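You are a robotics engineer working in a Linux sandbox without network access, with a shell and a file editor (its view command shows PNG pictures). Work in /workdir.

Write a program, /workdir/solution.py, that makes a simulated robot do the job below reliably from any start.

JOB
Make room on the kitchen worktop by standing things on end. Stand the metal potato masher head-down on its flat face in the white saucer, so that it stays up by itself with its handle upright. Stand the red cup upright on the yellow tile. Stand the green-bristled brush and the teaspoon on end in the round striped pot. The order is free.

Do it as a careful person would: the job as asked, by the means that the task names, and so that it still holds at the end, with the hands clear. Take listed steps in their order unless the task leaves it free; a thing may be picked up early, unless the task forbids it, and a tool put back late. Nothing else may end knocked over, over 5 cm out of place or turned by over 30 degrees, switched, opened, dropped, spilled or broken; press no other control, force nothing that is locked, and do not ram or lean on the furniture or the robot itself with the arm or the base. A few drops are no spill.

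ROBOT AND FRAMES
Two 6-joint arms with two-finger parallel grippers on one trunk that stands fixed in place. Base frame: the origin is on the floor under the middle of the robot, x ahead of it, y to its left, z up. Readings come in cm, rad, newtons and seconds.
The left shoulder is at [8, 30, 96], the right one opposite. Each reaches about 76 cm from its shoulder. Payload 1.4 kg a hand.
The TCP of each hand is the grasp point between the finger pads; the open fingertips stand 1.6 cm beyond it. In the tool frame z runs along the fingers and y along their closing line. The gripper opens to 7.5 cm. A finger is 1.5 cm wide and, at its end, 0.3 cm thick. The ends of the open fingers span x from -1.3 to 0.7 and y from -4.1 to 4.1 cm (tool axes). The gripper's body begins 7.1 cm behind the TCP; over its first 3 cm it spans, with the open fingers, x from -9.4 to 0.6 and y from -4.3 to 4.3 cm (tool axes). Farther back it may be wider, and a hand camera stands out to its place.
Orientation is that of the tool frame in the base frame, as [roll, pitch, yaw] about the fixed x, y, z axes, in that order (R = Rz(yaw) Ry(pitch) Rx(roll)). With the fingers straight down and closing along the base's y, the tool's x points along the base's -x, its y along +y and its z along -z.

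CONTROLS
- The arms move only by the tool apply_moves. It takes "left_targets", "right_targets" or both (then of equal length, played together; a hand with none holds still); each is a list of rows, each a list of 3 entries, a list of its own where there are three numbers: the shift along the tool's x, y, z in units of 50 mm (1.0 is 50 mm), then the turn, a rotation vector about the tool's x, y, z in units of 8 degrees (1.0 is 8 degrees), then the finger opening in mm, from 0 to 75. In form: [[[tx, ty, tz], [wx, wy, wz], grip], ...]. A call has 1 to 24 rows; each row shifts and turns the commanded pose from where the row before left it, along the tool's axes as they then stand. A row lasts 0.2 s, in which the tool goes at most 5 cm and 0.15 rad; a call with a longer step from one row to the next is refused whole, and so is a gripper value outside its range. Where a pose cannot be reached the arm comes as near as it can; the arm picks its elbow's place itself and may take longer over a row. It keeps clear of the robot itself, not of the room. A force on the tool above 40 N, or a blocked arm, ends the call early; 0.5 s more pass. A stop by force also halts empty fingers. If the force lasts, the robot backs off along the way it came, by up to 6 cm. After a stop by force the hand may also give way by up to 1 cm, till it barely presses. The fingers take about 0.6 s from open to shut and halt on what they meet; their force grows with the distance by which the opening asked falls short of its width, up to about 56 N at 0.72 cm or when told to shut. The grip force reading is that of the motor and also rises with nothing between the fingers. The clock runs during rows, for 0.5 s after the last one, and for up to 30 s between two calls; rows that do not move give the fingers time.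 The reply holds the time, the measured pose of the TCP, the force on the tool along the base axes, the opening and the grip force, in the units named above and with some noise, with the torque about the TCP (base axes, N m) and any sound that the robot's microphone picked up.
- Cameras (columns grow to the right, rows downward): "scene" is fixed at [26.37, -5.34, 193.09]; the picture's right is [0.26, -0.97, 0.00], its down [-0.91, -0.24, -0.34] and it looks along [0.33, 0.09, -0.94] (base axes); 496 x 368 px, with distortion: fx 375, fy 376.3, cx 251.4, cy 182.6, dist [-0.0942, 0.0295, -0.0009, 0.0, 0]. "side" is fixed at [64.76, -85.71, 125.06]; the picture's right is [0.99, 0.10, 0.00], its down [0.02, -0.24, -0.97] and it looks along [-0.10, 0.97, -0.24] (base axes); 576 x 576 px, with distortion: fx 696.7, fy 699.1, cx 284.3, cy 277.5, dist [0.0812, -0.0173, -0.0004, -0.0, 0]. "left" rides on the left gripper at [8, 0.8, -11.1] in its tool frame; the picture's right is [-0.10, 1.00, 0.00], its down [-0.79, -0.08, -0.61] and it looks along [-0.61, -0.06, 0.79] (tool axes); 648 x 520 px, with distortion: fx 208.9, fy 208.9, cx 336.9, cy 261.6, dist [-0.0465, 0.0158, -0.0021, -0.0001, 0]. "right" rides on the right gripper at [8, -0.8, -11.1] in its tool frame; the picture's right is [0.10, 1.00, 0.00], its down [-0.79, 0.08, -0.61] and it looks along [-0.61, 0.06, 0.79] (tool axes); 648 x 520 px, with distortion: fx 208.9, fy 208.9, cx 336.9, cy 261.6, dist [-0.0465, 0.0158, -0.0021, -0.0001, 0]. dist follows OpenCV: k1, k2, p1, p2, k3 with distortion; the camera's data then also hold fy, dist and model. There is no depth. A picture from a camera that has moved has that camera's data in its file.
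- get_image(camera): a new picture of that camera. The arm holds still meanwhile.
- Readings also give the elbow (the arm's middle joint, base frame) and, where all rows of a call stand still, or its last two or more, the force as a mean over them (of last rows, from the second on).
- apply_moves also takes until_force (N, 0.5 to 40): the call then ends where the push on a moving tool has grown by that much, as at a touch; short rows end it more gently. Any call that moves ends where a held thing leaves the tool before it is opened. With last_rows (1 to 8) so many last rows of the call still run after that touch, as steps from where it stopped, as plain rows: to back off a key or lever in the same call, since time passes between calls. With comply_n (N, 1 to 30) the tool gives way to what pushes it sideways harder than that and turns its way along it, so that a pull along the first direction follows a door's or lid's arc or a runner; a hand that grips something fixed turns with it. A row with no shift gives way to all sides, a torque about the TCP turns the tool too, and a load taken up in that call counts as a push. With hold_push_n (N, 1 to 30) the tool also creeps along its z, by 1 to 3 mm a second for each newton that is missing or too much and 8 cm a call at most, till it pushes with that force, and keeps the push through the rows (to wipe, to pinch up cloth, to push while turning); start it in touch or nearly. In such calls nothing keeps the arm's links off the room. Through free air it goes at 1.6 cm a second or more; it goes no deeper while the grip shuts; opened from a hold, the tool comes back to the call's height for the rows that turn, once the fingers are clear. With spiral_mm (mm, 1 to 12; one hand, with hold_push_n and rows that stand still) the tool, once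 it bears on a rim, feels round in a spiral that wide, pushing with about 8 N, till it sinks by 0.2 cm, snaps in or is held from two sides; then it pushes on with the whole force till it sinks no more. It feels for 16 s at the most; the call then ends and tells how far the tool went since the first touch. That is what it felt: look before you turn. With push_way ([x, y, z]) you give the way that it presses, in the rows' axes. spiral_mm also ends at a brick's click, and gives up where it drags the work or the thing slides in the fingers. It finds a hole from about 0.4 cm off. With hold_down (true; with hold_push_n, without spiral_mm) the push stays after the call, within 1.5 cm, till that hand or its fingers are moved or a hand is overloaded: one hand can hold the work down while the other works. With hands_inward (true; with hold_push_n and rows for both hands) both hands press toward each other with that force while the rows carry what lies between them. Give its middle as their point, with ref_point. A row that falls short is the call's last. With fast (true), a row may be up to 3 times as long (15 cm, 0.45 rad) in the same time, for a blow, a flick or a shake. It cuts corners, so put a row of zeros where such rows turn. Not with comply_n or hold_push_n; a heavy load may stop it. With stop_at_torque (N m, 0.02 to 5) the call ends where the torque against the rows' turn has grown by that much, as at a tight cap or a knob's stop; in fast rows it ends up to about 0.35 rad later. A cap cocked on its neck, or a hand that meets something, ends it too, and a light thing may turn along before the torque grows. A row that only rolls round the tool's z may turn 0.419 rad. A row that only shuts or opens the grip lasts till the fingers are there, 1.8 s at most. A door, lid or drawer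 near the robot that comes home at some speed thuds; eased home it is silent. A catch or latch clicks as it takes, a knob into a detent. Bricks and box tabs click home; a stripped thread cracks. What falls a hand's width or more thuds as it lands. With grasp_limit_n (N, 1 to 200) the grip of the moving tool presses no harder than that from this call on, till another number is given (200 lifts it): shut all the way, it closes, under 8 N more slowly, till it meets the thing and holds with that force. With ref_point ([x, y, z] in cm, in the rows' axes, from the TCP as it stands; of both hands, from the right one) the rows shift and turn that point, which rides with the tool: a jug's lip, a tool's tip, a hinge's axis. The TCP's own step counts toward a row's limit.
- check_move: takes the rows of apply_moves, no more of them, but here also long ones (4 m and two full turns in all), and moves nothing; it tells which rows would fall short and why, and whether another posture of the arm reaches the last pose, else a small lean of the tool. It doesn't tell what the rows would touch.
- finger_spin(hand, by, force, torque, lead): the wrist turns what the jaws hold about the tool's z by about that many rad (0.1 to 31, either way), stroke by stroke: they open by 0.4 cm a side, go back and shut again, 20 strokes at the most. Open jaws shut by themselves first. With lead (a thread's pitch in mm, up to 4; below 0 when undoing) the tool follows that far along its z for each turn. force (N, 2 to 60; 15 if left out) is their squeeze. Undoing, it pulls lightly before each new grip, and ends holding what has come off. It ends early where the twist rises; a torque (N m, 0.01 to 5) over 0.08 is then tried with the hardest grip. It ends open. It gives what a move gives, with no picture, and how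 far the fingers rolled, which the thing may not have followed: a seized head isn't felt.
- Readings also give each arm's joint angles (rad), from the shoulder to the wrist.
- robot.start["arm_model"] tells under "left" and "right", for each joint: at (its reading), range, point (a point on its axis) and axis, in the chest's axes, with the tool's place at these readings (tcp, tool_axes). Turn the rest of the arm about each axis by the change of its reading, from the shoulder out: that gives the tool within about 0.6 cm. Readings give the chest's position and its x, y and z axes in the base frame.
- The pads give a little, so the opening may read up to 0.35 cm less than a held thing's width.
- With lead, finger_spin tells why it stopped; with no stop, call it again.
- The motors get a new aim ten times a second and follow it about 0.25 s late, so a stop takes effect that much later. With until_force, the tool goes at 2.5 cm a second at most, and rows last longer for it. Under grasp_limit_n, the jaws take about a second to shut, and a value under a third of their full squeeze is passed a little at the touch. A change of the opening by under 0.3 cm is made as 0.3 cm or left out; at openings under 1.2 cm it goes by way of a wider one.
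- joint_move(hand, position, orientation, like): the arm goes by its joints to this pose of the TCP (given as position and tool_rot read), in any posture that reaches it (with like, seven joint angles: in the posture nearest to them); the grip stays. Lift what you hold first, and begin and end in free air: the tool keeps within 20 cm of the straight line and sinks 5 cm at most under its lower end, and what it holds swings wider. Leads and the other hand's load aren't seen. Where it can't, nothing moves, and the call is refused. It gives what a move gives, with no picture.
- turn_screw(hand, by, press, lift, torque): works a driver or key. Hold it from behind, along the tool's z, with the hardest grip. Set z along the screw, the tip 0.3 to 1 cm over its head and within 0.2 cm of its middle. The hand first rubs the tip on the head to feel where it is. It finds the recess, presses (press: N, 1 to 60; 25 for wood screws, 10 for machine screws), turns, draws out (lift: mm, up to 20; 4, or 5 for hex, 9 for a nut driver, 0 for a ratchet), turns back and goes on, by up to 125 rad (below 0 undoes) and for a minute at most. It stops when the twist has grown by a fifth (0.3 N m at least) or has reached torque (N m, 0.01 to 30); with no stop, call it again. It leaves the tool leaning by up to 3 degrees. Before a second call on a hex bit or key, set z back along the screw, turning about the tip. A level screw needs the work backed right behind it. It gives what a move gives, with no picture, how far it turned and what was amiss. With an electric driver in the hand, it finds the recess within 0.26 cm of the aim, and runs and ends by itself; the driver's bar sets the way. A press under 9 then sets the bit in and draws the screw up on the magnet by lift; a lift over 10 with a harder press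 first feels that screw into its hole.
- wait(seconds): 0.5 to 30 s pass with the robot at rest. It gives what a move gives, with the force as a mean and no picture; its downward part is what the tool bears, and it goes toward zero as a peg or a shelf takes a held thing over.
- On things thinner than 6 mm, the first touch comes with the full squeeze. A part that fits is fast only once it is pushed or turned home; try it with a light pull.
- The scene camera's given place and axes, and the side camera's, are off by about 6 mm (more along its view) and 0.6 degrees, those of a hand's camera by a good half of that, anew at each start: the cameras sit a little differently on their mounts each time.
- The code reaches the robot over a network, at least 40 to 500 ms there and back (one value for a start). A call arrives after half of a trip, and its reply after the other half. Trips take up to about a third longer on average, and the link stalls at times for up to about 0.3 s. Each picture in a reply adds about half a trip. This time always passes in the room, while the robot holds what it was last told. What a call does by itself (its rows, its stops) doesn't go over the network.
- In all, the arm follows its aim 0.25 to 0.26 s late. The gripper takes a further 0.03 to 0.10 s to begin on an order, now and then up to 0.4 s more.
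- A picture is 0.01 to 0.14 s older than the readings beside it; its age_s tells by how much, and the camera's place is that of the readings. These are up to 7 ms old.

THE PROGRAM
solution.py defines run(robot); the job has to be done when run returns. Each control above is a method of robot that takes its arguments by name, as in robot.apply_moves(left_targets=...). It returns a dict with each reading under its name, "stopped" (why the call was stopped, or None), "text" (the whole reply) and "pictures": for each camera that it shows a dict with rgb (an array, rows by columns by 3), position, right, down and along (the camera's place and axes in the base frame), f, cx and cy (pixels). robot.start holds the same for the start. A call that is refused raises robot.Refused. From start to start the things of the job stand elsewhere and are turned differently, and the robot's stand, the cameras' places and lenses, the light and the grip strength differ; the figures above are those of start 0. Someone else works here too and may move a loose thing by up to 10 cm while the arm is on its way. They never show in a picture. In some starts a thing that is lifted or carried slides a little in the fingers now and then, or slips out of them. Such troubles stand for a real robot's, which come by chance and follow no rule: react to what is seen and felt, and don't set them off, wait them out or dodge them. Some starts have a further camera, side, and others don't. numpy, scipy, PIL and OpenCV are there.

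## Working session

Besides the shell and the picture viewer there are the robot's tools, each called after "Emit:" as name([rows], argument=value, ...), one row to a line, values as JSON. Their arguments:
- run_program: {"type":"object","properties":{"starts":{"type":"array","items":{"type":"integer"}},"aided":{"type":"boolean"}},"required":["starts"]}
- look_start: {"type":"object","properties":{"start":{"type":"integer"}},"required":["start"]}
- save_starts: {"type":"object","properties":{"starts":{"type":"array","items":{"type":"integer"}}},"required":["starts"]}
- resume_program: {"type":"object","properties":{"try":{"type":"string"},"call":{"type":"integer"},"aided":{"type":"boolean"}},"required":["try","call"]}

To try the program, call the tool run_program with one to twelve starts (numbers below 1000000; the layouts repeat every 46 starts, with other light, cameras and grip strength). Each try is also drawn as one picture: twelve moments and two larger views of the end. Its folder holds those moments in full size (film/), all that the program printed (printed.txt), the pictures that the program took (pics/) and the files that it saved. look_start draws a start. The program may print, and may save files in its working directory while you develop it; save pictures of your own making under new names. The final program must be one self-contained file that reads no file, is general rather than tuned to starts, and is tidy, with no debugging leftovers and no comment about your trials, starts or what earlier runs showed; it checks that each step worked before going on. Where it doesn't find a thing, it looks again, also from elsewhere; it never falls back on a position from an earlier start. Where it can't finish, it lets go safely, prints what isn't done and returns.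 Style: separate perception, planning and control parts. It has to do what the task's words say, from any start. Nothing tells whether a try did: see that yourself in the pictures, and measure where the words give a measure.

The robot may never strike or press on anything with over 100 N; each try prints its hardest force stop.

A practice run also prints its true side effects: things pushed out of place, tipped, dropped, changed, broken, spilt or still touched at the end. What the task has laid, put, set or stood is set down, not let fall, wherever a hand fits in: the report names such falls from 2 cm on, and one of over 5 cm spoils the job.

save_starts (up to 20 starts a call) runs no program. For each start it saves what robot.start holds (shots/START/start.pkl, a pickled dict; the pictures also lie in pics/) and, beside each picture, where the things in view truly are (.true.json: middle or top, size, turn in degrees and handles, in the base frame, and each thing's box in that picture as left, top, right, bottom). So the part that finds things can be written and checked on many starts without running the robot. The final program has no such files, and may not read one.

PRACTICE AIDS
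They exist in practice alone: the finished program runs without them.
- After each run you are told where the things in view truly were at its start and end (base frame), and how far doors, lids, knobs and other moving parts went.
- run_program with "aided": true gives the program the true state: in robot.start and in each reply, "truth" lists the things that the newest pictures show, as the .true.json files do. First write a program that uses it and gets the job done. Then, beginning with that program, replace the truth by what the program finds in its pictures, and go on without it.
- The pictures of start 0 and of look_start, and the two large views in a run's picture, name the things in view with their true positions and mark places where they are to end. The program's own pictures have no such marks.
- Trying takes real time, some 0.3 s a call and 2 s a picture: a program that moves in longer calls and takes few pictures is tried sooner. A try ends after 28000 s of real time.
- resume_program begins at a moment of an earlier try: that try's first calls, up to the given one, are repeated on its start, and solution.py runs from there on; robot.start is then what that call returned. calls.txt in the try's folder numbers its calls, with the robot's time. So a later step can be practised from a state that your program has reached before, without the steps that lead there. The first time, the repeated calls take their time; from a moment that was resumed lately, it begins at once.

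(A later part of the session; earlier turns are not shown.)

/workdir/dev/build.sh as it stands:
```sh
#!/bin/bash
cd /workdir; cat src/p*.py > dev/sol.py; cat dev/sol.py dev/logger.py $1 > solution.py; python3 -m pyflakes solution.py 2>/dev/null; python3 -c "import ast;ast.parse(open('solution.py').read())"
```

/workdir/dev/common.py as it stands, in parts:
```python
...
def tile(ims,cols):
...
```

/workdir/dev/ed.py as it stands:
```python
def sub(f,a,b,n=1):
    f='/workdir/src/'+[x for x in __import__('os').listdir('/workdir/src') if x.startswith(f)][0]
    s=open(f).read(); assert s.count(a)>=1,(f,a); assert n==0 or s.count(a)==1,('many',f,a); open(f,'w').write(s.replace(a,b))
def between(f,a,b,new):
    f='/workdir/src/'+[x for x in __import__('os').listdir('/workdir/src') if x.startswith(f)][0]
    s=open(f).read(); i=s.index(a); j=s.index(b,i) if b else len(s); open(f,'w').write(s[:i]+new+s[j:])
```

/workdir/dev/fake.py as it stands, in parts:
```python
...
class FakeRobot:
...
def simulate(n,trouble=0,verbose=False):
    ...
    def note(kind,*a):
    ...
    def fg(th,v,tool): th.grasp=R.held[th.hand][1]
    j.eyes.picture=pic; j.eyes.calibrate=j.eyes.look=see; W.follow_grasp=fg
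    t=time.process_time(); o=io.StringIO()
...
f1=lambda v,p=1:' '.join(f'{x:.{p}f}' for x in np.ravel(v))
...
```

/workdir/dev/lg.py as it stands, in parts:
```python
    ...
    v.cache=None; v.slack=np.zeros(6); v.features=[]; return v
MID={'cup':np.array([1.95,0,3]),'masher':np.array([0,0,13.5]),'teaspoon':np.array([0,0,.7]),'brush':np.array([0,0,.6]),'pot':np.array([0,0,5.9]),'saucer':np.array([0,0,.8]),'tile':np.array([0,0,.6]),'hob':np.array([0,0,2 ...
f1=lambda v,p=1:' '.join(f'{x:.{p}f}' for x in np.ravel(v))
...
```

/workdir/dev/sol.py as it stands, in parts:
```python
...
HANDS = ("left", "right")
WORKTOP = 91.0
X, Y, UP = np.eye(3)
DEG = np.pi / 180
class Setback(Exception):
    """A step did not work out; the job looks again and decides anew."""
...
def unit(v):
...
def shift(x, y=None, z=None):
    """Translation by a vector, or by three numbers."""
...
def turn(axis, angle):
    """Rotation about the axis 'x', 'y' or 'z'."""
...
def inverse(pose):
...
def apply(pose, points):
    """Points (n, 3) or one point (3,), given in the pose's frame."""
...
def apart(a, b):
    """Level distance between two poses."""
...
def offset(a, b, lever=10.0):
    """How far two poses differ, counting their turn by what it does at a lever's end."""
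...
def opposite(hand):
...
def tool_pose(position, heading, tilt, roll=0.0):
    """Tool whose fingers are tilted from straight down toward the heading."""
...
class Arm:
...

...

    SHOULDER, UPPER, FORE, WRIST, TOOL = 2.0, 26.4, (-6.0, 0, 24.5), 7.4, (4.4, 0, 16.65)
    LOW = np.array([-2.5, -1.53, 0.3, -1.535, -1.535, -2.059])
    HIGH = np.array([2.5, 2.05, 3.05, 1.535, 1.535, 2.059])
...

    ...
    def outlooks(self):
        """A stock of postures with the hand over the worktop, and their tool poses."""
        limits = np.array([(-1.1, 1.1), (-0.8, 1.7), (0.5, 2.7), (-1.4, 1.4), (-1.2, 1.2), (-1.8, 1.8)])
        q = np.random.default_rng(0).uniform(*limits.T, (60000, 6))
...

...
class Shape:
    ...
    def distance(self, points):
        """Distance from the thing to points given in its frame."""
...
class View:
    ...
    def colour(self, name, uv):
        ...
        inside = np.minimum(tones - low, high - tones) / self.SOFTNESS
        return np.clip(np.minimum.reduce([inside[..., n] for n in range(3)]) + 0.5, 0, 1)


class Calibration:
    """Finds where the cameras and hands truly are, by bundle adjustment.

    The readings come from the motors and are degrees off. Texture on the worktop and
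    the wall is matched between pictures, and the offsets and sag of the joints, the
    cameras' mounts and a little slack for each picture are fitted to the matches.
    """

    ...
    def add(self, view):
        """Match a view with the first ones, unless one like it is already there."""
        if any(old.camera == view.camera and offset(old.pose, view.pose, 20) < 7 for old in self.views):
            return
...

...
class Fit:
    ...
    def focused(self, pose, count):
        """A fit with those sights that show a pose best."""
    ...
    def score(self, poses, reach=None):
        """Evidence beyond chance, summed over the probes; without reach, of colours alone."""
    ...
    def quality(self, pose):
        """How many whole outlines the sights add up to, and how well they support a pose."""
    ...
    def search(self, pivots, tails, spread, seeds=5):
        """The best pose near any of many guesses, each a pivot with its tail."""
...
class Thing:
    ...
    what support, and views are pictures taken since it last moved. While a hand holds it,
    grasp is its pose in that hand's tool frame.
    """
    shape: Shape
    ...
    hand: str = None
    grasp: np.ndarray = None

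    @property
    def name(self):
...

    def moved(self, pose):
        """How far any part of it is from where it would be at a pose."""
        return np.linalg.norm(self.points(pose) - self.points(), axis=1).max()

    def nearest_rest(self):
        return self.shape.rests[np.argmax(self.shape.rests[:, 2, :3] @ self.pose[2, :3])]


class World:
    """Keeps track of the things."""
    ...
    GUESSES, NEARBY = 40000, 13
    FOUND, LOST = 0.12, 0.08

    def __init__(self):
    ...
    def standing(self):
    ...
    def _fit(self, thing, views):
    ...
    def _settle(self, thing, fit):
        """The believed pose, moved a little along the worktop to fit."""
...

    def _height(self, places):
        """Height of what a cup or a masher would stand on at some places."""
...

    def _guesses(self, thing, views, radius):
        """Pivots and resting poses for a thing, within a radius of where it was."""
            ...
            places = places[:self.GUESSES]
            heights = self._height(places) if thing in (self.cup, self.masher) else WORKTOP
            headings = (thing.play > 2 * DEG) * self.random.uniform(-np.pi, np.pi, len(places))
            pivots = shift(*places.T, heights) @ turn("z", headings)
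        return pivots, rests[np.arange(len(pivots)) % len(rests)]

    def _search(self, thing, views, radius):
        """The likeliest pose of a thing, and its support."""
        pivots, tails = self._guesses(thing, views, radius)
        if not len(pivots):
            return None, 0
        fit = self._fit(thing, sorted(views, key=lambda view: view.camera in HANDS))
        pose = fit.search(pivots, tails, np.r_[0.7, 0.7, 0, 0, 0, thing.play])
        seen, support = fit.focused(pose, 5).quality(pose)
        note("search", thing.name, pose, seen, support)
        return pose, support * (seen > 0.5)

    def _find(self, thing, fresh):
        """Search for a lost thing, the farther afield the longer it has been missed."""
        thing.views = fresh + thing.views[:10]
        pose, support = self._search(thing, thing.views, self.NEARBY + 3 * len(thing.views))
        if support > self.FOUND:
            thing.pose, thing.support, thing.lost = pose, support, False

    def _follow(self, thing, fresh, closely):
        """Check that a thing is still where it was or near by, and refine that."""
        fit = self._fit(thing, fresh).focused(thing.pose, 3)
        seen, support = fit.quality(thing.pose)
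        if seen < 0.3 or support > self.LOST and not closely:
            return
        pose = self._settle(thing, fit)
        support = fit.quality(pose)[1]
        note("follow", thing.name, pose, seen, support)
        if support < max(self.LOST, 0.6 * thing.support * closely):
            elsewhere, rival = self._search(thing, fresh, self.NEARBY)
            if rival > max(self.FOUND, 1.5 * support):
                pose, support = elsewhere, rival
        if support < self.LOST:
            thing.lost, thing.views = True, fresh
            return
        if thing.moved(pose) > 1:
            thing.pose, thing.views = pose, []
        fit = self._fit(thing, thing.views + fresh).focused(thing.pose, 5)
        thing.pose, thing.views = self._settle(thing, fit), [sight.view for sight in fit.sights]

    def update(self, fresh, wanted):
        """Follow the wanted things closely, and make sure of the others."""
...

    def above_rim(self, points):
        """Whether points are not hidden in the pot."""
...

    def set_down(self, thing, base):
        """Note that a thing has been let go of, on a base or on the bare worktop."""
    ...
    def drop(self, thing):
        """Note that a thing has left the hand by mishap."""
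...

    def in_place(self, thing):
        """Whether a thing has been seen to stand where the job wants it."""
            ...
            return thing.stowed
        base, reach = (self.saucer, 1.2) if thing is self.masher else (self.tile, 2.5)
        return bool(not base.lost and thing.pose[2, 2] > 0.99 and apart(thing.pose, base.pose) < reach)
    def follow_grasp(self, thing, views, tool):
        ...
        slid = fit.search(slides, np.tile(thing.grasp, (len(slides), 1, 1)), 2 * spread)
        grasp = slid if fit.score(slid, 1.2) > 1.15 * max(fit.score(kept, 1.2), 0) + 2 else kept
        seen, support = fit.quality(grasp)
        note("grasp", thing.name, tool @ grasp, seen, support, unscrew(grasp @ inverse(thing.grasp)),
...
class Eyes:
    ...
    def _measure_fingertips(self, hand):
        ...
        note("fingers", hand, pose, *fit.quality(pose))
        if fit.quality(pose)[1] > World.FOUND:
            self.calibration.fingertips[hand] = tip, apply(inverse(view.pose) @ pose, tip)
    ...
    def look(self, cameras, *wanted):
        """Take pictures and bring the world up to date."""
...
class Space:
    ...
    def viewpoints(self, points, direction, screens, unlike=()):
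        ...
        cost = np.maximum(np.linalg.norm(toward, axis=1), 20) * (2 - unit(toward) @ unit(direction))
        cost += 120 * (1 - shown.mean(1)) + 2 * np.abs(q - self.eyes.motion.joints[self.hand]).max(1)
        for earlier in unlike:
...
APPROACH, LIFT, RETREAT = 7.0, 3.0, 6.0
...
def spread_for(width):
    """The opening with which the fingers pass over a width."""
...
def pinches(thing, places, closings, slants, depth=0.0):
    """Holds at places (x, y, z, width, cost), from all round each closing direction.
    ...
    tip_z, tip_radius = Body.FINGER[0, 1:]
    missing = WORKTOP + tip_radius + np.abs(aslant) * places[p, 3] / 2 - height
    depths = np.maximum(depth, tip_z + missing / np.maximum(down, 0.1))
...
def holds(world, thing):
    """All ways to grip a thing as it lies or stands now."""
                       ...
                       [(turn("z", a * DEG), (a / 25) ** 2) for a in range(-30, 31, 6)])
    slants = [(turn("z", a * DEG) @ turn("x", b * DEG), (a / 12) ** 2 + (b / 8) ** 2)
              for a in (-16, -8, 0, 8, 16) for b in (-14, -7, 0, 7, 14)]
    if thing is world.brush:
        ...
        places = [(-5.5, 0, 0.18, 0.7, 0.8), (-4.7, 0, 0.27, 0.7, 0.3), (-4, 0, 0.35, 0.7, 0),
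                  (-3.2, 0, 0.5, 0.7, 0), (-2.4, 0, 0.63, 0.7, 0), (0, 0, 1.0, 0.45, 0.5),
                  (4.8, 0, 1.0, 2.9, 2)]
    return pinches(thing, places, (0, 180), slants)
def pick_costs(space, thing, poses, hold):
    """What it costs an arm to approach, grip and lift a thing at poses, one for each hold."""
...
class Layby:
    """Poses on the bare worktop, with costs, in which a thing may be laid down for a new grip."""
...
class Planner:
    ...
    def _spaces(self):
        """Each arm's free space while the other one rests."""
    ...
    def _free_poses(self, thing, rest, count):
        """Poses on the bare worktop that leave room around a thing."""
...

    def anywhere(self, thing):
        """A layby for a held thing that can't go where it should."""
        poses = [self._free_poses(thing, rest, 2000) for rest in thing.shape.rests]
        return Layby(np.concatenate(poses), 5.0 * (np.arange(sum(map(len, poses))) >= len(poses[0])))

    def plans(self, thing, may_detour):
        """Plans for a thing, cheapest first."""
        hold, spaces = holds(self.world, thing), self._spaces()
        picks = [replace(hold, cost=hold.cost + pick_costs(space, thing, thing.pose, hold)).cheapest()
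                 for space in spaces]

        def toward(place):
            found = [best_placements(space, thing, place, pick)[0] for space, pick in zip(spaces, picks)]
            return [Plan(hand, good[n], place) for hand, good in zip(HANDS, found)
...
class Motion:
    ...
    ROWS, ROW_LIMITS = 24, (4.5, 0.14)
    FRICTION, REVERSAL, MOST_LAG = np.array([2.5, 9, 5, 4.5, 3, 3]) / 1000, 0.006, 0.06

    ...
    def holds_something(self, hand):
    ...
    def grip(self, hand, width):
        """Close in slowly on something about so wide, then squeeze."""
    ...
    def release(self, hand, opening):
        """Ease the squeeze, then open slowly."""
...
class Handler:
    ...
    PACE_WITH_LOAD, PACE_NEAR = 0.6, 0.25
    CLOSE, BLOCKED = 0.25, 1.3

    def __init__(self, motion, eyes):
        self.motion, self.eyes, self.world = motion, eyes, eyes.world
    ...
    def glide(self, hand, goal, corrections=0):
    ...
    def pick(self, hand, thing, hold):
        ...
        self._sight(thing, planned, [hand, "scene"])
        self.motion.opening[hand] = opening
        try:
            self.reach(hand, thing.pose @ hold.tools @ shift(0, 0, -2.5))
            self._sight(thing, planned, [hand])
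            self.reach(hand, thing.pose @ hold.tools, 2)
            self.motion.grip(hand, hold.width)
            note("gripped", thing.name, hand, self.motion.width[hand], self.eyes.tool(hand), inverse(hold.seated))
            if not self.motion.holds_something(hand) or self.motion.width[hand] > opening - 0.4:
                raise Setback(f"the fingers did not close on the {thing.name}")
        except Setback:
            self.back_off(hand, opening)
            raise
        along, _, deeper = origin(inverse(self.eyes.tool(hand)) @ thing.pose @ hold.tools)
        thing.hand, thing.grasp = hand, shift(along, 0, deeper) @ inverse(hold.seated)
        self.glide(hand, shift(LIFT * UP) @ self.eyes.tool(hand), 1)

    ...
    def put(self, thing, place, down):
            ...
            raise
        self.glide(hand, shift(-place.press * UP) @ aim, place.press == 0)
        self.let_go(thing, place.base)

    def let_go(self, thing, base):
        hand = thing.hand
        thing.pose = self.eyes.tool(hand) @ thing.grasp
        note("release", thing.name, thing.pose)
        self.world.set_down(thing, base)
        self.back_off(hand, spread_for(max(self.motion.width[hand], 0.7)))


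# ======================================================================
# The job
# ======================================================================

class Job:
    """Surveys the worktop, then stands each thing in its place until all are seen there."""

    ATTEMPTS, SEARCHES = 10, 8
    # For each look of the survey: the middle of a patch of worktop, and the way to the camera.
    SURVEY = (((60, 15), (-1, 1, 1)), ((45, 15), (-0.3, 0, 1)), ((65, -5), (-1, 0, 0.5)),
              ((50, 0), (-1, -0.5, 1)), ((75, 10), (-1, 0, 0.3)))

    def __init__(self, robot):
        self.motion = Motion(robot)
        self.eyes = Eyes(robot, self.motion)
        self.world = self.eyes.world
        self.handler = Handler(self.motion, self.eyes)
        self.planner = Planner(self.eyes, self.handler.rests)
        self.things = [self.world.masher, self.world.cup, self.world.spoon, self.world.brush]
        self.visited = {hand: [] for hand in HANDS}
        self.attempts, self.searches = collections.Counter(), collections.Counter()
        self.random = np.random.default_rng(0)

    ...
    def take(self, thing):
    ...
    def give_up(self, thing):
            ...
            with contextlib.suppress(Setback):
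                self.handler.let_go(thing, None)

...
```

```bash
cd /workdir/dev; export OMP_NUM_THREADS=1 OPENBLAS_NUM_THREADS=1; for r in 009_start0 009_start1/ 009_start4 009_start8 009_start11; do echo == $r; python3 lg.py $r g | grep -E "grasp|PLAN|GRIPPED|SETBACK" | uniq -f1 | sed -E 's/ d [-0-9. ]+\| was/ was/; s/err [-0-9. ]+y-?[0-9]+ q/q/; s/ y-?[0-9]+//g; s/teaspoon/sp/' | cut -c1-150 | head -24; done
```

```text
== 009_start0
77 PLAN masher left cost 1.6 berth tcp 0.0 0.0 20.0 z 0.91 -0.41 0.09
100 GRIPPED masher w0.45 err 0.2 -0.1 -0.1
115 grasp masher q 1.46 0.20 was 0.5 0.1 -0.2 | kept 0.6 0.1 -0.3 | slid 0.6 0.1 0.1 sc 25.7 24.6 tilt 1/1
125 grasp masher q 1.08 0.30 was 0.5 0.0 -0.2 | kept 0.4 0.1 -0.0 | slid 0.4 0.1 -0.2 sc 28.5 28.0 tilt 2/3
135 PLAN cup right cost 0.5 berth tcp -0.1 0.1 3.9 z 0.41 -0.71 -0.57
154 GRIPPED cup w6.33 err 0.3 0.1 -0.0
172 PLAN sp right cost 7.0 berth tcp 5.1 -0.0 1.4 z -0.50 0.07 -0.87
196 GRIPPED sp w2.74 err 0.2 -0.7 0.4
215 grasp sp q 1.57 0.14 was 0.1 0.1 -0.0 | kept 0.3 0.4 0.1 | slid 0.4 0.4 -2.0 sc 6.7 7.0 tilt 6/85
223 grasp sp q 0.88 0.23 was 0.2 0.3 0.2 | kept 0.5 0.0 -0.1 | slid 0.6 0.0 -0.5 sc 8.0 5.2 tilt 4/85
234 PLAN brush left cost 4.5 berth tcp 2.0 0.1 1.7 z 0.17 -0.12 -0.98
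253 GRIPPED brush w2.38 err 0.4 0.2 0.2
268 grasp brush q 1.90 0.27 was 0.7 0.1 0.7 | kept 0.6 0.1 0.2 | slid 0.4 0.0 -0.5 sc 30.9 33.0 tilt 7/84
276 grasp brush q 0.98 0.32 was 0.4 0.1 0.2 | kept 0.3 0.1 0.1 | slid 0.3 0.1 0.1 sc 21.2 21.1 tilt 6/85
== 009_start1/
83 PLAN masher left cost 1.6 berth tcp 0.0 0.0 15.5 z 0.85 -0.49 -0.17
103 GRIPPED masher w0.43 err 0.1 -0.2 0.0
118 grasp masher q 2.06 0.25 was 0.1 0.3 -0.1 | kept 0.3 0.2 -0.3 | slid 0.3 0.2 -0.3 sc 42.8 42.1 tilt 1/1
124 grasp masher q 1.19 0.26 was 0.3 0.1 -0.3 | kept 0.3 0.1 -0.1 | slid 0.4 0.2 -0.3 sc 26.6 26.2 tilt 0/1
134 PLAN cup left cost 5.0 berth tcp 0.1 -0.1 5.2 z -0.61 0.61 -0.50
158 GRIPPED cup w6.44 err 0.2 0.0 0.0
181 PLAN sp left cost 6.9 berth tcp -4.4 0.1 1.6 z -0.19 -0.09 -0.98
192 SETBACK ('the sp is not where it was',)
199 PLAN sp left cost 3.9 berth tcp -5.5 -0.0 1.6 z -0.00 0.00 -1.00
214 GRIPPED sp w0.97 err -0.3 -2.5 0.3
236 grasp sp q 1.73 0.13 was 0.4 0.6 -2.8 | kept 0.5 0.8 -2.1 | slid 0.0 1.2 -5.5 sc 6.4 8.7 tilt 5/97
243 grasp sp q 0.80 0.17 was 0.4 0.8 -2.0 | kept -0.0 0.9 -2.1 | slid -0.7 0.9 -4.4 sc 4.7 6.7 tilt 7/97
253 PLAN brush left cost 3.4 berth tcp 3.4 -0.2 1.8 z 0.17 0.12 -0.98
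284 GRIPPED brush w2.96 err -0.4 -0.2 0.2
301 grasp brush q 1.79 0.21 was 0.4 -0.2 -0.0 | kept 0.4 0.1 0.1 | slid 0.6 0.2 0.5 sc 26.2 28.8 tilt 6/84
310 grasp brush q 1.15 0.26 was 0.3 0.0 0.0 | kept 0.5 0.1 0.3 | slid 0.5 -0.0 0.3 sc 20.3 19.2 tilt 5/85
== 009_start4
84 PLAN masher left cost 1.5 berth tcp 0.0 0.0 20.0 z -0.91 0.41 0.09
110 GRIPPED masher w0.43 err 0.6 0.2 -0.3
126 grasp masher q 1.28 0.26 was 0.7 0.3 0.4 | kept 0.3 0.4 -0.0 | slid 0.0 0.3 -0.5 sc 25.0 25.3 tilt 2/1
134 grasp masher q 1.09 0.31 was 0.2 0.0 0.7 | kept -0.1 0.1 0.3 | slid -0.1 0.1 -0.0 sc 26.2 27.1 tilt 1/2
145 PLAN cup right cost 0.4 berth tcp -0.1 -0.1 3.9 z 0.54 0.54 -0.64
158 SETBACK ('the cup is not where it was',)
163 PLAN cup right cost 0.7 berth tcp 0.1 -0.1 4.6 z -0.54 0.54 -0.64
180 GRIPPED cup w6.37 err 0.2 0.3 0.1
199 PLAN sp left cost 2.7 berth tcp -6.0 0.0 1.5 z 0.34 -0.00 -0.94
220 GRIPPED sp w0.8 err 0.2 -0.0 0.5
240 grasp sp q 1.85 0.18 was -0.5 0.4 -0.1 | kept 0.2 0.3 0.2 | slid 0.7 0.0 -1.1 sc 11.3 6.8 tilt 4/98
249 grasp sp q 0.85 0.28 was 0.3 0.4 0.2 | kept 0.2 0.4 0.5 | slid -0.1 0.3 -1.6 sc 10.1 11.0 tilt 1/95
262 PLAN brush left cost 6.3 berth tcp 3.5 -0.4 2.0 z 0.09 0.24 -0.97
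290 GRIPPED brush w0.0 err 0.1 -0.1 0.6
295 SETBACK ('the fingers did not close on the brush',)
300 PLAN brush left cost 6.2 berth tcp 3.5 -0.4 2.0 z 0.09 0.24 -0.97
309 SETBACK ('the brush is not where it was',)
314 PLAN brush left cost 7.2 berth tcp 2.4 -0.3 1.8 z -0.14 0.26 -0.96
337 GRIPPED brush w0.64 err 1.3 0.1 1.8
339 SETBACK ('the left arm was stopped: stopped in row 5 (left hand): the held thing left the tool; the commanded pose is now the measured one',)
350 PLAN brush left cost 7.2 berth tcp 2.3 -0.3 1.8 z -0.05 0.25 -0.97
371 GRIPPED brush w0.0 err 1.0 -1.0 0.7
376 SETBACK ('the fingers did not close on the brush',)
381 PLAN brush left cost 8.8 berth tcp 2.3 -0.4 1.8 z -0.10 0.28 -0.96
== 009_start8
82 PLAN masher left cost 1.6 berth tcp 0.0 0.0 15.5 z 0.85 -0.49 -0.17
106 GRIPPED masher w0.43 err 0.3 0.1 0.0
123 grasp masher q 1.72 0.21 was 0.2 0.3 -0.1 | kept 0.2 0.2 -0.5 | slid 0.2 0.4 -0.5 sc 33.9 32.0 tilt 0/1
132 grasp masher q 1.13 0.25 was 0.1 0.1 -0.4 | kept -0.0 0.2 -0.3 | slid 0.2 0.2 -0.3 sc 25.4 25.4 tilt 0/0
144 PLAN cup right cost 0.4 berth tcp -0.1 0.1 3.9 z 0.66 -0.38 -0.64
171 GRIPPED cup w6.2 err -0.2 0.4 -0.1
228 PLAN sp left cost 3.3 berth tcp -5.5 -0.0 1.6 z -0.00 0.00 -1.00
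245 GRIPPED sp w0.82 err 0.2 0.7 0.1
265 grasp sp q 1.52 0.25 was -0.3 -0.2 0.7 | kept 0.2 -0.0 -0.0 | slid 0.4 -0.0 0.0 sc 10.5 15.4 tilt 2/93
278 grasp sp q 0.90 0.35 was 0.4 0.2 0.2 | kept 0.3 0.3 0.1 | slid 0.4 0.3 0.8 sc 14.6 14.4 tilt 8/84
291 PLAN brush left cost 2.6 berth tcp 4.0 0.1 1.7 z -0.34 -0.11 -0.93
320 GRIPPED brush w3.56 err 0.0 -0.0 0.3
346 grasp brush q 2.33 0.35 was 0.3 0.1 0.3 | kept 0.4 0.2 0.3 | slid 0.3 0.1 0.8 sc 40.3 41.9 tilt 1/92
358 grasp brush q 1.12 0.40 was 0.4 0.1 0.2 | kept 0.4 0.2 0.5 | slid 0.4 0.2 1.4 sc 24.9 23.0 tilt 1/91
== 009_start11
86 PLAN masher left cost 1.6 berth tcp 0.0 0.0 20.0 z 0.91 -0.41 0.09
106 GRIPPED masher w0.45 err 0.1 0.2 -0.1
123 grasp masher q 1.46 0.37 was 0.1 0.4 -0.1 | kept 0.4 0.3 -0.4 | slid 0.4 0.3 -0.5 sc 43.1 43.9 tilt 1/1
131 grasp masher q 1.09 0.42 was 0.3 0.3 -0.3 | kept 0.4 0.4 -0.5 | slid 0.4 0.5 -0.6 sc 35.2 35.4 tilt 1/1
141 PLAN cup right cost 0.4 berth tcp 0.1 -0.1 3.9 z -0.71 0.41 -0.57
160 GRIPPED cup w6.26 err 0.4 -0.3 0.0
176 PLAN sp left cost 13.5 berth tcp 5.1 -0.0 1.4 z -0.50 0.00 -0.87
198 GRIPPED sp w2.66 err 0.5 -0.6 0.5
217 grasp sp q 2.00 0.15 was 0.4 0.2 0.6 | kept 0.3 0.0 -0.0 | slid -0.0 -0.4 0.8 sc 4.1 8.6 tilt 9/97
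226 SETBACK ('the left hand does not get to where it should',)
226 SETBACK ("the sp can't be set down as it sits in the hand",)
236 PLAN brush left cost 5.3 berth tcp 2.0 0.1 1.7 z 0.19 -0.09 -0.98
264 GRIPPED brush w2.38 err 0.7 -0.2 0.1
279 grasp brush q 1.58 0.18 was 0.4 -0.2 0.6 | kept 0.5 0.2 0.3 | slid 0.4 0.0 0.5 sc 20.2 24.7 tilt 7/84
279 SETBACK ('the pot is not where it was',)
297 grasp brush q 1.63 0.27 was 0.4 0.2 0.2 | kept 0.4 0.1 0.3 | slid 0.3 0.1 0.3 sc 30.6 31.3 tilt 7/84
305 grasp brush q 1.10 0.30 was 0.3 0.1 0.2 | kept 0.3 0.1 0.1 | slid 0.4 0.1 1.1 sc 21.9 19.5 tilt 6/85
```

```bash
cd /workdir/dev; export OMP_NUM_THREADS=1 OPENBLAS_NUM_THREADS=1; cp -r ../src ../src_009; cat > e.py <<'E'
from ed import *
sub('p1','''    LOW = np.array([-2.5, -1.53, 0.3, -1.535''','''    # The elbow is kept well short of straight, where a soft arm is hard to hold still.
    LOW = np.array([-2.5, -1.53, 0.5, -1.535''')
sub('p1','(-0.8, 1.7), (0.5, 2.7)','(-0.8, 1.7), (0.7, 2.7)')
sub('p6','''    grasp is its pose in that hand's tool frame.
''','''    grasp is its pose in that hand's tool frame. misses are holds on it that came to nothing.
''')
sub('p6','''    grasp: np.ndarray = None
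''','''    grasp: np.ndarray = None
    misses: list = field(default_factory=list)
''')
between('p6','    def moved(self, pose):','    def nearest_rest','''    def moved(self, pose):
        """How far it would stick out of where it is, at another pose."""
        return self.shape.distance(apply(inverse(self.pose), self.points(pose))).max()

    def lose(self):
        """Its pose is no longer to be trusted, though still the best guess."""
        self.lost, self.stowed, self.views = True, False, []

''')
sub('p6','''    FOUND, LOST = 0.12, 0.08
''','''    FOUND, LOST = 0.18, 0.06
''')
between('p6','    def _search(self, thing','    def above_rim','''    def _search(self, thing, views, radius):
        """The likeliest pose of a thing, how much of it is seen and its support; None if too weak."""
        pivots, tails = self._guesses(thing, views, radius)
        if not len(pivots):
            return None
        fit = self._fit(thing, sorted(views, key=lambda view: view.camera in HANDS))
        pose = fit.search(pivots, tails, np.r_[0.7, 0.7, 0, 0, 0, thing.play])
        seen, support = fit.focused(pose, 5).quality(pose)
        note("search", thing.name, pose, seen, support)
        return (pose, seen, support) if seen > 0.7 and support * np.sqrt(seen) > self.FOUND else None

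    def _find(self, thing, fresh):
        """Search for a lost thing, the farther afield the longer it has been missed.

        One view of it gives a place to keep clear of. It takes two to trust that.
        """
        thing.views = merged(fresh, thing.views)
        found = self._search(thing, thing.views, self.NEARBY + 3 * len(thing.views))
        if found:
            thing.pose, seen, thing.support = found
            thing.lost = seen < 1.6

    def _follow(self, thing, fresh, closely):
        """Check that a thing is still where it was; if closely, refine that with all its views."""
        fit = self._fit(thing, fresh).focused(thing.pose, 3)
        seen, support = fit.quality(thing.pose)
        if seen < 0.4 or support > self.LOST and not closely:
            return
        pose = self._settle(thing, fit)
        support = fit.quality(pose)[1]
        note("follow", thing.name, pose, seen, support)
        suspect = closely and (support < 0.7 * thing.support or thing is self.spoon)
        rival = suspect and support > self.LOST and self._search(thing, fresh, self.NEARBY)
        if support < self.LOST or rival and rival[2] > 1.4 * support and thing.moved(rival[0]) > 1:
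            thing.lose()
        elif closely:
            thing.views = merged(fresh, thing.views)
            thing.pose = self._settle(thing, self._fit(thing, thing.views).focused(thing.pose, 5))
            note("follow", thing.name, thing.pose, 0, 0)

    def update(self, fresh, wanted):
        """Follow the wanted things closely, and make sure of the others.

        Little shows of what stands in the pot; it is searched for on the worktop around.
        """
        if self.hob.lost:
            self._find(self.hob, fresh)
        for thing in self.loose:
            if thing.hand:
                continue
            if thing.stowed:
                if thing in wanted and self._search(thing, fresh, 2 * self.NEARBY):
                    thing.lose()
            elif not thing.lost:
                self._follow(thing, fresh, thing in wanted)
            elif thing in wanted or thing in (self.pot, self.masher):
                self._find(thing, fresh)
            else:
                thing.views = merged(fresh, thing.views)

''')
between('p6','    def set_down(self','    def in_place','''    def set_down(self, thing):
        """Note that a thing has left the hand, and where that will bring it to rest."""
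        foot = min(thing.points(), key=lambda point: point[2])
        in_mouth = np.linalg.norm(foot[:2] - self.pot.pose[:2, 3]) < 3.3
        thing.hand, thing.stowed = None, in_mouth and thing in (self.spoon, self.brush)
        if not thing.stowed:
            rest = thing.nearest_rest()
            level = thing.pose @ inverse(rest)
            heading = np.arctan2(level[1, 0], level[0, 0])
            height = self._height(thing, level[None, :2, 3])[0]
            thing.pose = shift(*level[:2, 3], height) @ turn("z", heading) @ rest
        for touched in self.standing():
            if apart(touched.pose, thing.pose) < 6:
                touched.views = []

    def lean(self, thing, views):
        """The level part of the axis of a thing that may have tipped sideways on its foot."""
        poses = thing.pose @ turn("x", np.linspace(-14, 14, 113) * DEG)
        return poses[self._fit(thing, views).score(poses, 2).argmax(), :3, 2] * (1, 1, 0)

''')
between('p6','    def _height(self','    def _guesses','''    def _height(self, thing, places):
        """Height of what a thing would rest on at some places."""
        height = np.full(len(places), WORKTOP)
        for base, radius, top in ((self.tile, 5, self.TILE_TOP), (self.saucer, 3, self.SAUCER_FLOOR)):
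            if base.pose is not None and thing in (self.cup, self.masher):
                height += top * (np.linalg.norm(places - base.pose[:2, 3], axis=1) < radius)
        return height

''')
sub('p6','''            heights = self._height(places) if thing in (self.cup, self.masher) else WORKTOP
''','')
sub('p6','shift(*places.T, heights)','shift(*places.T, self._height(thing, places))')
sub('p6','(self.saucer, 1.2) if thing','(self.saucer, 1.6) if thing')
sub('p6','''        grasp = slid if fit.score(slid, 1.2) > 1.15 * max(fit.score(kept, 1.2), 0) + 2 else kept
''','''        grasp = slid if fit.score(slid, 1.2) > 1.15 * max(fit.score(kept, 1.2), 0) + 3 else kept
''')
sub('p6','''        if fit.quality(pose)[1] > World.FOUND:''','''        if fit.quality(pose)[1] > 2 * World.LOST:''')
sub('p3','''class Calibration:''' if 0 else '''        return np.clip(np.minimum.reduce([inside[..., n] for n in range(3)]) + 0.5, 0, 1)
''','''        return np.clip(np.minimum.reduce([inside[..., n] for n in range(3)]) + 0.5, 0, 1)

    def like(self, other):
        return self.camera == other.camera and offset(self.pose, other.pose, 20) < 7


def merged(fresh, older):
    """Fresh views with the newest of those older ones that are unlike them."""
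    return fresh + [old for old in older if not any(old.like(view) for view in fresh)][:12]
''')
sub('p4','''any(old.camera == view.camera and offset(old.pose, view.pose, 20) < 7 for old in self.views)''','any(view.like(old) for old in self.views)')
# planning
sub('p7','cost += 120 * (1 - shown','cost += 250 * (1 - shown')
sub('p7','''    missing = WORKTOP + tip_radius + np.abs(aslant) * places[p, 3] / 2 - height''','''    missing = WORKTOP + tip_radius + np.abs(aslant) * (places[p, 3] + 1) / 2 - height''')
sub('p7','''(a / 12) ** 2 + (b / 8) ** 2)
              for a in (-16, -8, 0, 8, 16) for b in (-14, -7, 0, 7, 14)]''','''(a / 12) ** 2 + (b / 5) ** 2)
              for a in (-16, -8, 0, 8, 16) for b in (-12, -8, -4, 0, 4, 8, 12)]''')
sub('p7','''(0, 0, 1.0, 0.45, 0.5),
                  (4.8, 0, 1.0, 2.9, 2)]''','''(0, 0, 1.0, 0.45, 0.5)]''')
between('p7','    def anywhere','    def plans','''    def anywhere(self, thing):
        """A layby for a held thing that can't go where it should.

        Failing its usual rest it may take another, or be let go of as it hangs in the fingers.
        """
        rests = list(thing.shape.rests)
        for tool in tool_pose(np.zeros(3), 0, np.array([0, 30, 60]) * DEG):
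            points = apply(tool, np.r_[apply(thing.grasp, thing.shape.hull), [1.6 * UP]])
            rests.append(shift(-points[:, 2].min() * UP) @ tool @ thing.grasp)
        poses = [self._free_poses(thing, rest, 2000) for rest in rests]
        return Layby(np.concatenate(poses), np.repeat(4.0 * np.arange(len(rests)), list(map(len, poses))))

''')
sub('p7','''        hold, spaces = holds(self.world, thing), self._spaces()
''','''        hold, spaces = holds(self.world, thing), self._spaces()
        for miss in thing.misses:
            hold.cost = hold.cost + 2 * np.exp(-offset(hold.tools, miss) / 3)
''')
# control
sub('p8','np.array([2.5, 9, 5, 4.5, 3, 3])','np.array([3.5, 10, 7, 6, 5, 4.5])')
between('p8','''        self.motion.opening[hand] = opening
        try:''','''        along, _, deeper''','''        self.motion.opening[hand] = opening
        try:
            self.reach(hand, thing.pose @ hold.tools @ shift(0, 0, -2.5))
            self._sight(thing, planned, [hand])
            self.reach(hand, thing.pose @ hold.tools, 2)
            self.motion.grip(hand, hold.width)
            note("gripped", thing.name, hand, self.motion.width[hand], self.eyes.tool(hand), inverse(hold.seated))
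            if not self.motion.holds_something(hand) or self.motion.width[hand] > opening - 0.4:
                raise Setback(f"the fingers did not close on the {thing.name}")
        except Setback:
            thing.misses += [hold.tools] * (not thing.lost)
            thing.lose()
            self.back_off(hand, opening)
            raise
''')
between('p8','''        self.glide(hand, shift(-place.press * UP) @ aim, place.press == 0)''',None,'''        self.glide(hand, shift(-place.press * UP) @ aim, place.press == 0)
        if place.base is self.world.saucer:
            self._balance(thing, shift(-place.press * UP) @ aim)
        self.let_go(thing)

    def _balance(self, thing, down):
        """Part the fingers to see if a thing stands by itself.

        One that leans has its foot on the saucer's slope, and is moved the way that it leans.
        """
        hand, width = thing.hand, self.motion.width[thing.hand]
        for _ in range(3):
            self.motion.release(hand, self.PARTED)
            lean = self.world.lean(thing, self.eyes.look([hand, opposite(hand)]))
            note("lean", lean)
            if np.linalg.norm(lean) < self.MOST_LEAN:
                return
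            self.motion.grip(hand, width)
            if not self.motion.holds_something(hand):
                raise Setback(f"the {thing.name} has tipped over")
            down = shift(0.6 * unit(lean)) @ down
            self.glide(hand, shift(LIFT * UP) @ down, 1)
            self.glide(hand, down)

    def let_go(self, thing):
        hand = thing.hand
        thing.pose = self.eyes.tool(hand) @ thing.grasp
        note("release", thing.name, thing.pose)
        self.world.set_down(thing)
        self.back_off(hand, spread_for(max(self.motion.width[hand], 0.7)))


''')
sub('p8','''    CLOSE, BLOCKED = 0.25, 1.3
''','''    CLOSE, BLOCKED = 0.25, 1.3
    PARTED, MOST_LEAN = 5.0, 5 * DEG
''')
sub('p9','''        hand = thing.hand
        place = goal if hand else self.take(thing)
''','''        place = goal if thing.hand else self.take(thing)
''')
sub('p9','''                hand = thing.hand
                thing.pose = self.eyes.tool(hand) @ thing.grasp
                self.world.drop(thing)
                with contextlib.suppress(Setback):
                    self.handler.back_off(hand, 3.0)
                self.eyes.look([hand], thing)
''','''                hand = thing.hand
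                with contextlib.suppress(Setback):
                    self.handler.let_go(thing)
                if not thing.stowed:
                    thing.lose()
                self.eyes.look([hand, "scene"], thing)
''')
sub('p9','self.handler.let_go(thing, None)','self.handler.let_go(thing)')
E
python3 e.py && bash build.sh; (python3 fake.py "range(0,23)" > a.txt 2>&1 & python3 fake.py "range(23,46)" > b.txt 2>&1; wait); cat a.txt b.txt | sed -E 's/move [0-9]+s calls [0-9]+ pics [0-9]+ //' | cut -c1-200
```

```text
0 FAIL cpu 9 gap -0.9r@6 mas:l1.6 mas:l0.2 mas:l0.2 mas:l0.2 mas:l0.2 mas:l0.2 mas:l0.2 mas:l0.2 mas:l0.2 mas:l0.2 cup:r1.0 tea:r11.6> tea:r3.5 bru:l6.2
1 FAIL cpu 9 gap -0.4l@850 mas:l1.5 mas:l0.2 mas:l0.2 mas:l0.2 mas:l0.2 mas:l0.2 mas:l0.2 mas:l0.2 mas:l0.2 mas:l0.2 cup:l8.7 tea:l7.0 bru:l4.9
2 FAIL cpu 10 gap 0.6l@80 mas:l1.5 mas:l0.2 mas:l0.2 mas:l0.2 mas:l0.2 mas:l0.2 mas:l0.2 mas:l0.2 mas:l0.2 mas:l0.2 cup:r1.0 tea:l6.0> tea:r2.4 bru:l6.4> bru:l2.6
3 FAIL cpu 8 gap 0.1l@926 mas:l1.5 mas:l0.2 mas:l0.2 mas:l0.2 mas:l0.2 mas:l0.2 mas:l0.2 mas:l0.2 mas:l0.2 mas:l0.2 cup:r0.9 tea:l6.0 bru:l3.4
4 FAIL cpu 9 gap 0.9l@959 mas:l1.5 mas:l0.2 mas:l0.2 mas:l0.2 mas:l0.2 mas:l0.2 mas:l0.2 mas:l0.2 mas:l0.2 mas:l0.2 cup:r0.4 tea:l2.8 bru:l7.9> bru:l1.9
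5 FAIL cpu 8 gap -0.1l@870 mas:l1.5 mas:l0.2 mas:l0.2 mas:l0.2 mas:l0.2 mas:l0.2 mas:l0.2 mas:l0.2 mas:l0.2 mas:l0.2 cup:r0.5 tea:l4.3 bru:l2.9
6 FAIL cpu 9 gap 0.6l@886 mas:l1.5 mas:l0.2 mas:l0.2 mas:l0.2 mas:l0.2 mas:l0.2 mas:l0.2 mas:l0.2 mas:l0.2 mas:l0.2 cup:r0.4 tea:l2.3 bru:l8.3> bru:l2.6
7 FAIL cpu 10 gap 0.3l@907 mas:l1.5 mas:l0.2 mas:l0.2 mas:l0.2 mas:l0.2 mas:l0.2 mas:l0.2 mas:l0.2 mas:l0.2 mas:l0.2 cup:r0.4 tea:r8.3> tea:l3.3 bru:l4.6
8 FAIL cpu 8 gap 0.7l@881 mas:l1.5 mas:l0.2 mas:l0.2 mas:l0.2 mas:l0.2 mas:l0.2 mas:l0.2 mas:l0.2 mas:l0.2 mas:l0.2 cup:r0.4 tea:l3.4 bru:l2.4
9 FAIL cpu 8 gap 0.1l@890 mas:l1.5 mas:l0.2 mas:l0.2 mas:l0.2 mas:l0.2 mas:l0.2 mas:l0.2 mas:l0.2 mas:l0.2 mas:l0.2 cup:r0.4 tea:l4.0 bru:l3.8
10 FAIL cpu 8 gap 0.2l@872 mas:l1.5 mas:l0.2 mas:l0.2 mas:l0.2 mas:l0.2 mas:l0.2 mas:l0.2 mas:l0.2 mas:l0.2 mas:l0.2 cup:r0.5 tea:l4.7 bru:l1.9
11 FAIL cpu 10 gap 0.3l@969 mas:l1.5 mas:l0.2 mas:l0.2 mas:l0.2 mas:l0.2 mas:l0.2 mas:l0.2 mas:l0.2 mas:l0.2 mas:l0.2 cup:r0.4 [828 no way to take the teaspoon] tea:l8.1> tea:r3.9 bru:l3.9
12 FAIL cpu 8 gap 0.4l@901 mas:l1.3 mas:l0.1 mas:l0.1 mas:l0.1 mas:l0.1 mas:l0.1 mas:l0.1 mas:l0.1 mas:l0.1 mas:l0.1 cup:r0.4 tea:l3.4 bru:l4.6
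13 FAIL cpu 8 gap 0.0l@940 mas:l1.5 mas:l0.2 mas:l0.2 mas:l0.2 mas:l0.2 mas:l0.2 mas:l0.2 mas:l0.2 mas:l0.2 mas:l0.2 cup:r0.4 tea:l3.5 bru:l4.3
14 FAIL cpu 10 gap 0.9l@81 mas:l1.5 mas:l0.2 mas:l0.2 mas:l0.2 mas:l0.2 mas:l0.2 mas:l0.2 mas:l0.2 mas:l0.2 mas:l0.2 cup:r0.7 tea:l4.1 bru:l6.3> bru:l2.2
15 FAIL cpu 9 gap 0.7l@901 mas:l1.3 mas:l0.2 mas:l0.2 mas:l0.2 mas:l0.2 mas:l0.2 mas:l0.2 mas:l0.2 mas:l0.2 mas:l0.2 cup:r1.1 tea:l3.6 bru:l2.4
16 FAIL cpu 9 gap 0.8l@934 mas:l1.3 mas:l0.1 mas:l0.1 mas:l0.1 mas:l0.1 mas:l0.1 mas:l0.1 mas:l0.1 mas:l0.1 mas:l0.1 cup:r1.0 tea:l3.7 bru:l5.8
17 FAIL cpu 8 gap 0.5l@879 mas:l1.5 mas:l0.2 mas:l0.2 mas:l0.2 mas:l0.2 mas:l0.2 mas:l0.2 mas:l0.2 mas:l0.2 mas:l0.2 cup:r0.4 tea:l4.4 bru:r2.4
18 FAIL cpu 8 gap 0.3l@870 mas:l1.5 mas:l0.2 mas:l0.2 mas:l0.2 mas:l0.2 mas:l0.2 mas:l0.2 mas:l0.2 mas:l0.2 mas:l0.2 cup:r0.4 tea:l4.4 bru:l3.7
19 FAIL cpu 8 gap 0.3l@875 mas:l1.5 mas:l0.2 mas:l0.2 mas:l0.2 mas:l0.2 mas:l0.2 mas:l0.2 mas:l0.2 mas:l0.2 mas:l0.2 cup:r0.4 tea:l5.1 bru:l4.5
20 FAIL cpu 8 gap 0.1l@884 mas:l1.3 mas:l0.1 mas:l0.1 mas:l0.1 mas:l0.1 mas:l0.1 mas:l0.1 mas:l0.1 mas:l0.1 mas:l0.1 cup:r0.4 tea:l3.3 bru:l4.6
21 FAIL cpu 9 gap 0.9l@93 mas:l1.3 mas:l0.1 mas:l0.1 mas:l0.1 mas:l0.1 mas:l0.1 mas:l0.1 mas:l0.1 mas:l0.1 mas:l0.1 cup:r0.4 tea:r7.7> tea:l3.1 bru:l3.6
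22 FAIL cpu 10 gap 0.2l@843 mas:l1.5 mas:l0.2 mas:l0.2 mas:l0.2 mas:l0.2 mas:l0.2 mas:l0.2 mas:l0.2 mas:l0.2 mas:l0.2 cup:r1.0 tea:l5.6 bru:l14.0> bru:l2.1
MB 560
23 FAIL cpu 9 gap 0.6l@906 mas:l1.5 mas:l0.2 mas:l0.2 mas:l0.2 mas:l0.2 mas:l0.2 mas:l0.2 mas:l0.2 mas:l0.2 mas:l0.2 cup:r0.4 tea:l4.8 bru:l14.2> bru:l2.2
24 FAIL cpu 7 gap 0.9l@857 mas:l1.5 mas:l0.2 mas:l0.2 mas:l0.2 mas:l0.2 mas:l0.2 mas:l0.2 mas:l0.2 mas:l0.2 mas:l0.2 cup:r0.4 tea:l2.7 bru:l4.0
25 FAIL cpu 9 gap -0.2l@904 mas:l1.5 mas:l0.2 mas:l0.2 mas:l0.2 mas:l0.2 mas:l0.2 mas:l0.2 mas:l0.2 mas:l0.2 mas:l0.2 cup:r0.4 tea:l2.8 bru:l6.3
26 FAIL cpu 8 gap 0.1l@893 mas:l1.3 mas:l0.2 mas:l0.2 mas:l0.2 mas:l0.2 mas:l0.2 mas:l0.2 mas:l0.2 mas:l0.2 mas:l0.2 cup:r0.4 tea:l3.2 bru:l4.9
27 FAIL cpu 8 gap 0.6l@875 mas:l1.3 mas:l0.2 mas:l0.2 mas:l0.2 mas:l0.2 mas:l0.2 mas:l0.2 mas:l0.2 mas:l0.2 mas:l0.2 cup:r0.4 tea:l3.1 bru:l1.7
28 FAIL cpu 9 gap 0.0r@6 mas:l1.5 mas:l0.2 mas:l0.2 mas:l0.2 mas:l0.2 mas:l0.2 mas:l0.2 mas:l0.2 mas:l0.2 mas:l0.2 cup:r0.4 tea:l8.4> tea:l4.0 bru:l3.7
29 FAIL cpu 9 gap 0.3l@925 mas:l1.5 mas:l0.2 mas:l0.2 mas:l0.2 mas:l0.2 mas:l0.2 mas:l0.2 mas:l0.2 mas:l0.2 mas:l0.2 cup:r0.4 tea:l7.9> tea:l3.7 bru:l1.6
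30 FAIL cpu 8 gap 0.0l@843 mas:l1.5 mas:l0.2 mas:l0.2 mas:l0.2 mas:l0.2 mas:l0.2 mas:l0.2 mas:l0.2 mas:l0.2 mas:l0.2 cup:r1.0 tea:l5.9 bru:l4.4
31 FAIL cpu 10 gap 0.1l@958 mas:l1.5 mas:l0.2 mas:l0.2 mas:l0.2 mas:l0.2 mas:l0.2 mas:l0.2 mas:l0.2 mas:l0.2 mas:l0.2 cup:r0.4 tea:l2.3 bru:l6.3> bru:l2.6
32 FAIL cpu 9 gap 0.6l@887 mas:l1.3 mas:l0.2 mas:l0.2 mas:l0.2 mas:l0.2 mas:l0.2 mas:l0.2 mas:l0.2 mas:l0.2 mas:l0.2 cup:r0.6 tea:l2.9 bru:l2.9
33 FAIL cpu 10 gap 1.0l@80 mas:l1.5 mas:l0.2 mas:l0.2 mas:l0.2 mas:l0.2 mas:l0.2 mas:l0.2 mas:l0.2 mas:l0.2 mas:l0.2 cup:r0.4 tea:l4.1 bru:l5.3> bru:l1.4
34 FAIL cpu 8 gap -0.1l@894 mas:l1.3 mas:l0.1 mas:l0.1 mas:l0.1 mas:l0.1 mas:l0.1 mas:l0.1 mas:l0.1 mas:l0.1 mas:l0.1 cup:r0.4 tea:l3.5 bru:l2.5
35 FAIL cpu 10 gap 0.8l@887 mas:l1.3 mas:l0.1 mas:l0.1 mas:l0.1 mas:l0.1 mas:l0.1 mas:l0.1 mas:l0.1 mas:l0.1 mas:l0.1 cup:r0.4 tea:l3.8 bru:l5.7> bru:l1.7
36 FAIL cpu 7 gap -0.2r@6 mas:l1.5 mas:l0.2 mas:l0.2 mas:l0.2 mas:l0.2 mas:l0.2 mas:l0.2 mas:l0.2 mas:l0.2 mas:l0.2 cup:r0.4 tea:l2.6 bru:l2.6
37 FAIL cpu 9 gap 0.2r@820 mas:l1.3 mas:l0.1 mas:l0.1 mas:l0.1 mas:l0.1 mas:l0.1 mas:l0.1 mas:l0.1 mas:l0.1 mas:l0.1 cup:r0.7 tea:l3.6 bru:l1.7
38 FAIL cpu 8 gap 0.8l@826 mas:l1.6 mas:l0.2 mas:l0.2 mas:l0.2 mas:l0.2 mas:l0.2 mas:l0.2 mas:l0.2 mas:l0.2 mas:l0.2 cup:r1.0 tea:l4.6 bru:l8.5
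39 FAIL cpu 7 gap 0.6l@862 mas:l1.5 mas:l0.2 mas:l0.2 mas:l0.2 mas:l0.2 mas:l0.2 mas:l0.2 mas:l0.2 mas:l0.2 mas:l0.2 cup:r0.4 tea:l3.7 bru:l4.8
40 FAIL cpu 8 gap 0.4l@900 mas:l1.3 mas:l0.1 mas:l0.1 mas:l0.1 mas:l0.1 mas:l0.1 mas:l0.1 mas:l0.1 mas:l0.1 mas:l0.1 cup:r0.4 tea:l3.5 bru:l3.4
41 FAIL cpu 9 gap 0.1l@952 mas:l1.5 mas:l0.2 mas:l0.2 mas:l0.2 mas:l0.2 mas:l0.2 mas:l0.2 mas:l0.2 mas:l0.2 mas:l0.2 cup:r1.0 tea:l3.3 bru:l5.3> bru:l1.6
42 FAIL cpu 9 gap 0.6l@947 mas:l1.5 mas:l0.2 mas:l0.2 mas:l0.2 mas:l0.2 mas:l0.2 mas:l0.2 mas:l0.2 mas:l0.2 mas:l0.2 cup:r1.5 tea:l6.0> tea:r2.4 bru:l3.6
43 FAIL cpu 9 gap 0.6l@930 mas:l1.5 mas:l0.2 mas:l0.2 mas:l0.2 mas:l0.2 mas:l0.2 mas:l0.2 mas:l0.2 mas:l0.2 mas:l0.2 cup:r0.5 tea:l6.0> tea:l2.3 bru:l5.7
44 FAIL cpu 10 gap 0.6r@789 mas:l1.6 mas:l0.1 mas:l0.1 mas:l0.1 mas:l0.1 mas:l0.1 mas:l0.1 mas:l0.1 mas:l0.1 mas:l0.1 cup:r7.7 tea:l4.1 [836 no way to take the brush] bru:l6.8> bru:l2.9
45 FAIL cpu 7 gap 0.5l@892 mas:l1.5 mas:l0.2 mas:l0.2 mas:l0.2 mas:l0.2 mas:l0.2 mas:l0.2 mas:l0.2 mas:l0.2 mas:l0.2 cup:r0.6 tea:l3.1 bru:l4.4
MB 564
```

```bash
cd /workdir/dev; export OMP_NUM_THREADS=1 OPENBLAS_NUM_THREADS=1; sed -i 's/W.follow_grasp=fg/W.follow_grasp=fg; W.lean=lambda *a:np.zeros(3)/' fake.py; cat > pk.py <<'E'
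from fake import *
def setup(n):
    R=FakeRobot(n); sol.note=lambda *a:None; j=Job(R); W=j.world
    for th in [W.hob]+W.loose: th.pose,th.lost=R.true[th.name],False
    W.masher.pose=W.saucer.pose@shift(0,0,.45); W.cup.pose=W.tile.pose@shift(0,0,1.2)
    return R,j,W
if __name__=='__main__':
  for n,k in ((0,'spoon'),(11,'spoon'),(7,'spoon'),(22,'brush'),(23,'brush'),(44,'brush'),(38,'brush'),(6,'brush')):
    R,j,W=setup(n); th=getattr(W,k); sp=j.planner._spaces()
    print(n,k,f1(th.pose[:2,3]),f'yaw {np.arctan2(th.pose[1,0],th.pose[0,0])/DEG:.0f} pot',f1(W.pot.pose[:2,3]),end=' ')
    places=[(x,0,.55,1.9,0) for x in(-9,-7,-5,-3,-1,1)]+[(3.6,0,.55,3.4,0),(5.2,0,.55,3.4,0),(7.5,0,.55,3.4,0)] if k=='brush' else [(x,0,.4,.7,0) for x in(-6,-4.7,-3.2,-2,0)]
    for b in(0,4,8,12):
        o=[]
        for a in(0,16,30,45):
            H=pinches(th,places,(0,180),[(turn('z',sa*a*DEG)@turn('x',sb*b*DEG),0) for sa in(1,-1) for sb in(1,-1)])
            c=[pick_costs(s,th,th.pose,H) for s in sp]; i=int(c[1].min()<c[0].min())
            o.append(f'{c[i].min():.1f}{"lr"[i]}' if np.isfinite(c[i].min()) else '-')
        print('|',*o,end=' ')
    print()
E
python3 pk.py
```

```text
0 spoon 50.7 5.2 yaw 171 pot 47.8 -11.6 | 0.6l 0.6l 0.9l 1.3l | 0.7l 0.8l 0.9l 1.3l | 0.9l 0.9l 1.0l 1.4l | 1.0l 1.0l 1.1l 1.5l 
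11 spoon 45.1 13.3 yaw 140 pot 47.8 -1.6 | 0.6l 0.6l 0.8l 1.1l | 0.7l 0.7l 0.9l 1.1l | 0.9l 0.9l 1.0l 1.3l | 1.0l 1.0l 1.1l 1.4l 
7 spoon 45.6 6.6 yaw -146 pot 47.8 -6.6 | 0.7l 0.6l 0.8l 1.1l | 0.8l 0.8l 0.9l 1.3l | 0.9l 1.0l 1.0l 1.2l | 1.0l 1.1l 1.1l 1.2l 
22 brush 62.1 17.0 yaw -107 pot 47.8 -1.6 | - - - 1.4l | - - 1.6l 1.5l | - 4.3l 1.3l 1.7l | - 1.5l 1.4l 1.6l 
23 brush 61.3 16.7 yaw -100 pot 47.8 -1.6 | - - 2.4l 1.4l | - - 1.0l 1.4l | - 2.4l 1.2l 1.5l | - 1.6l 1.3l 1.6l 
44 brush 58.8 5.8 yaw -51 pot 47.8 -11.6 | 0.6l 0.6l 0.8l 1.1l | 0.7l 0.7l 1.0l 1.2l | 0.9l 0.9l 1.1l 1.5l | 1.0l 1.0l 1.1l 1.6l 
38 brush 53.5 10.4 yaw 62 pot 47.8 -11.6 | - 0.6r 0.8l 1.2r | - 0.8r 1.0l 1.2l | - 1.0l 1.1l 1.4l | 1.8l 1.0l 1.1l 1.6l 
6 brush 57.5 17.3 yaw 62 pot 47.8 -1.6 | - 0.8l 0.8l 1.3l | - 0.9l 1.0l 1.4l | 1.6l 1.0l 1.1l 1.4l | 1.3l 1.1l 1.1l 1.6l 
```

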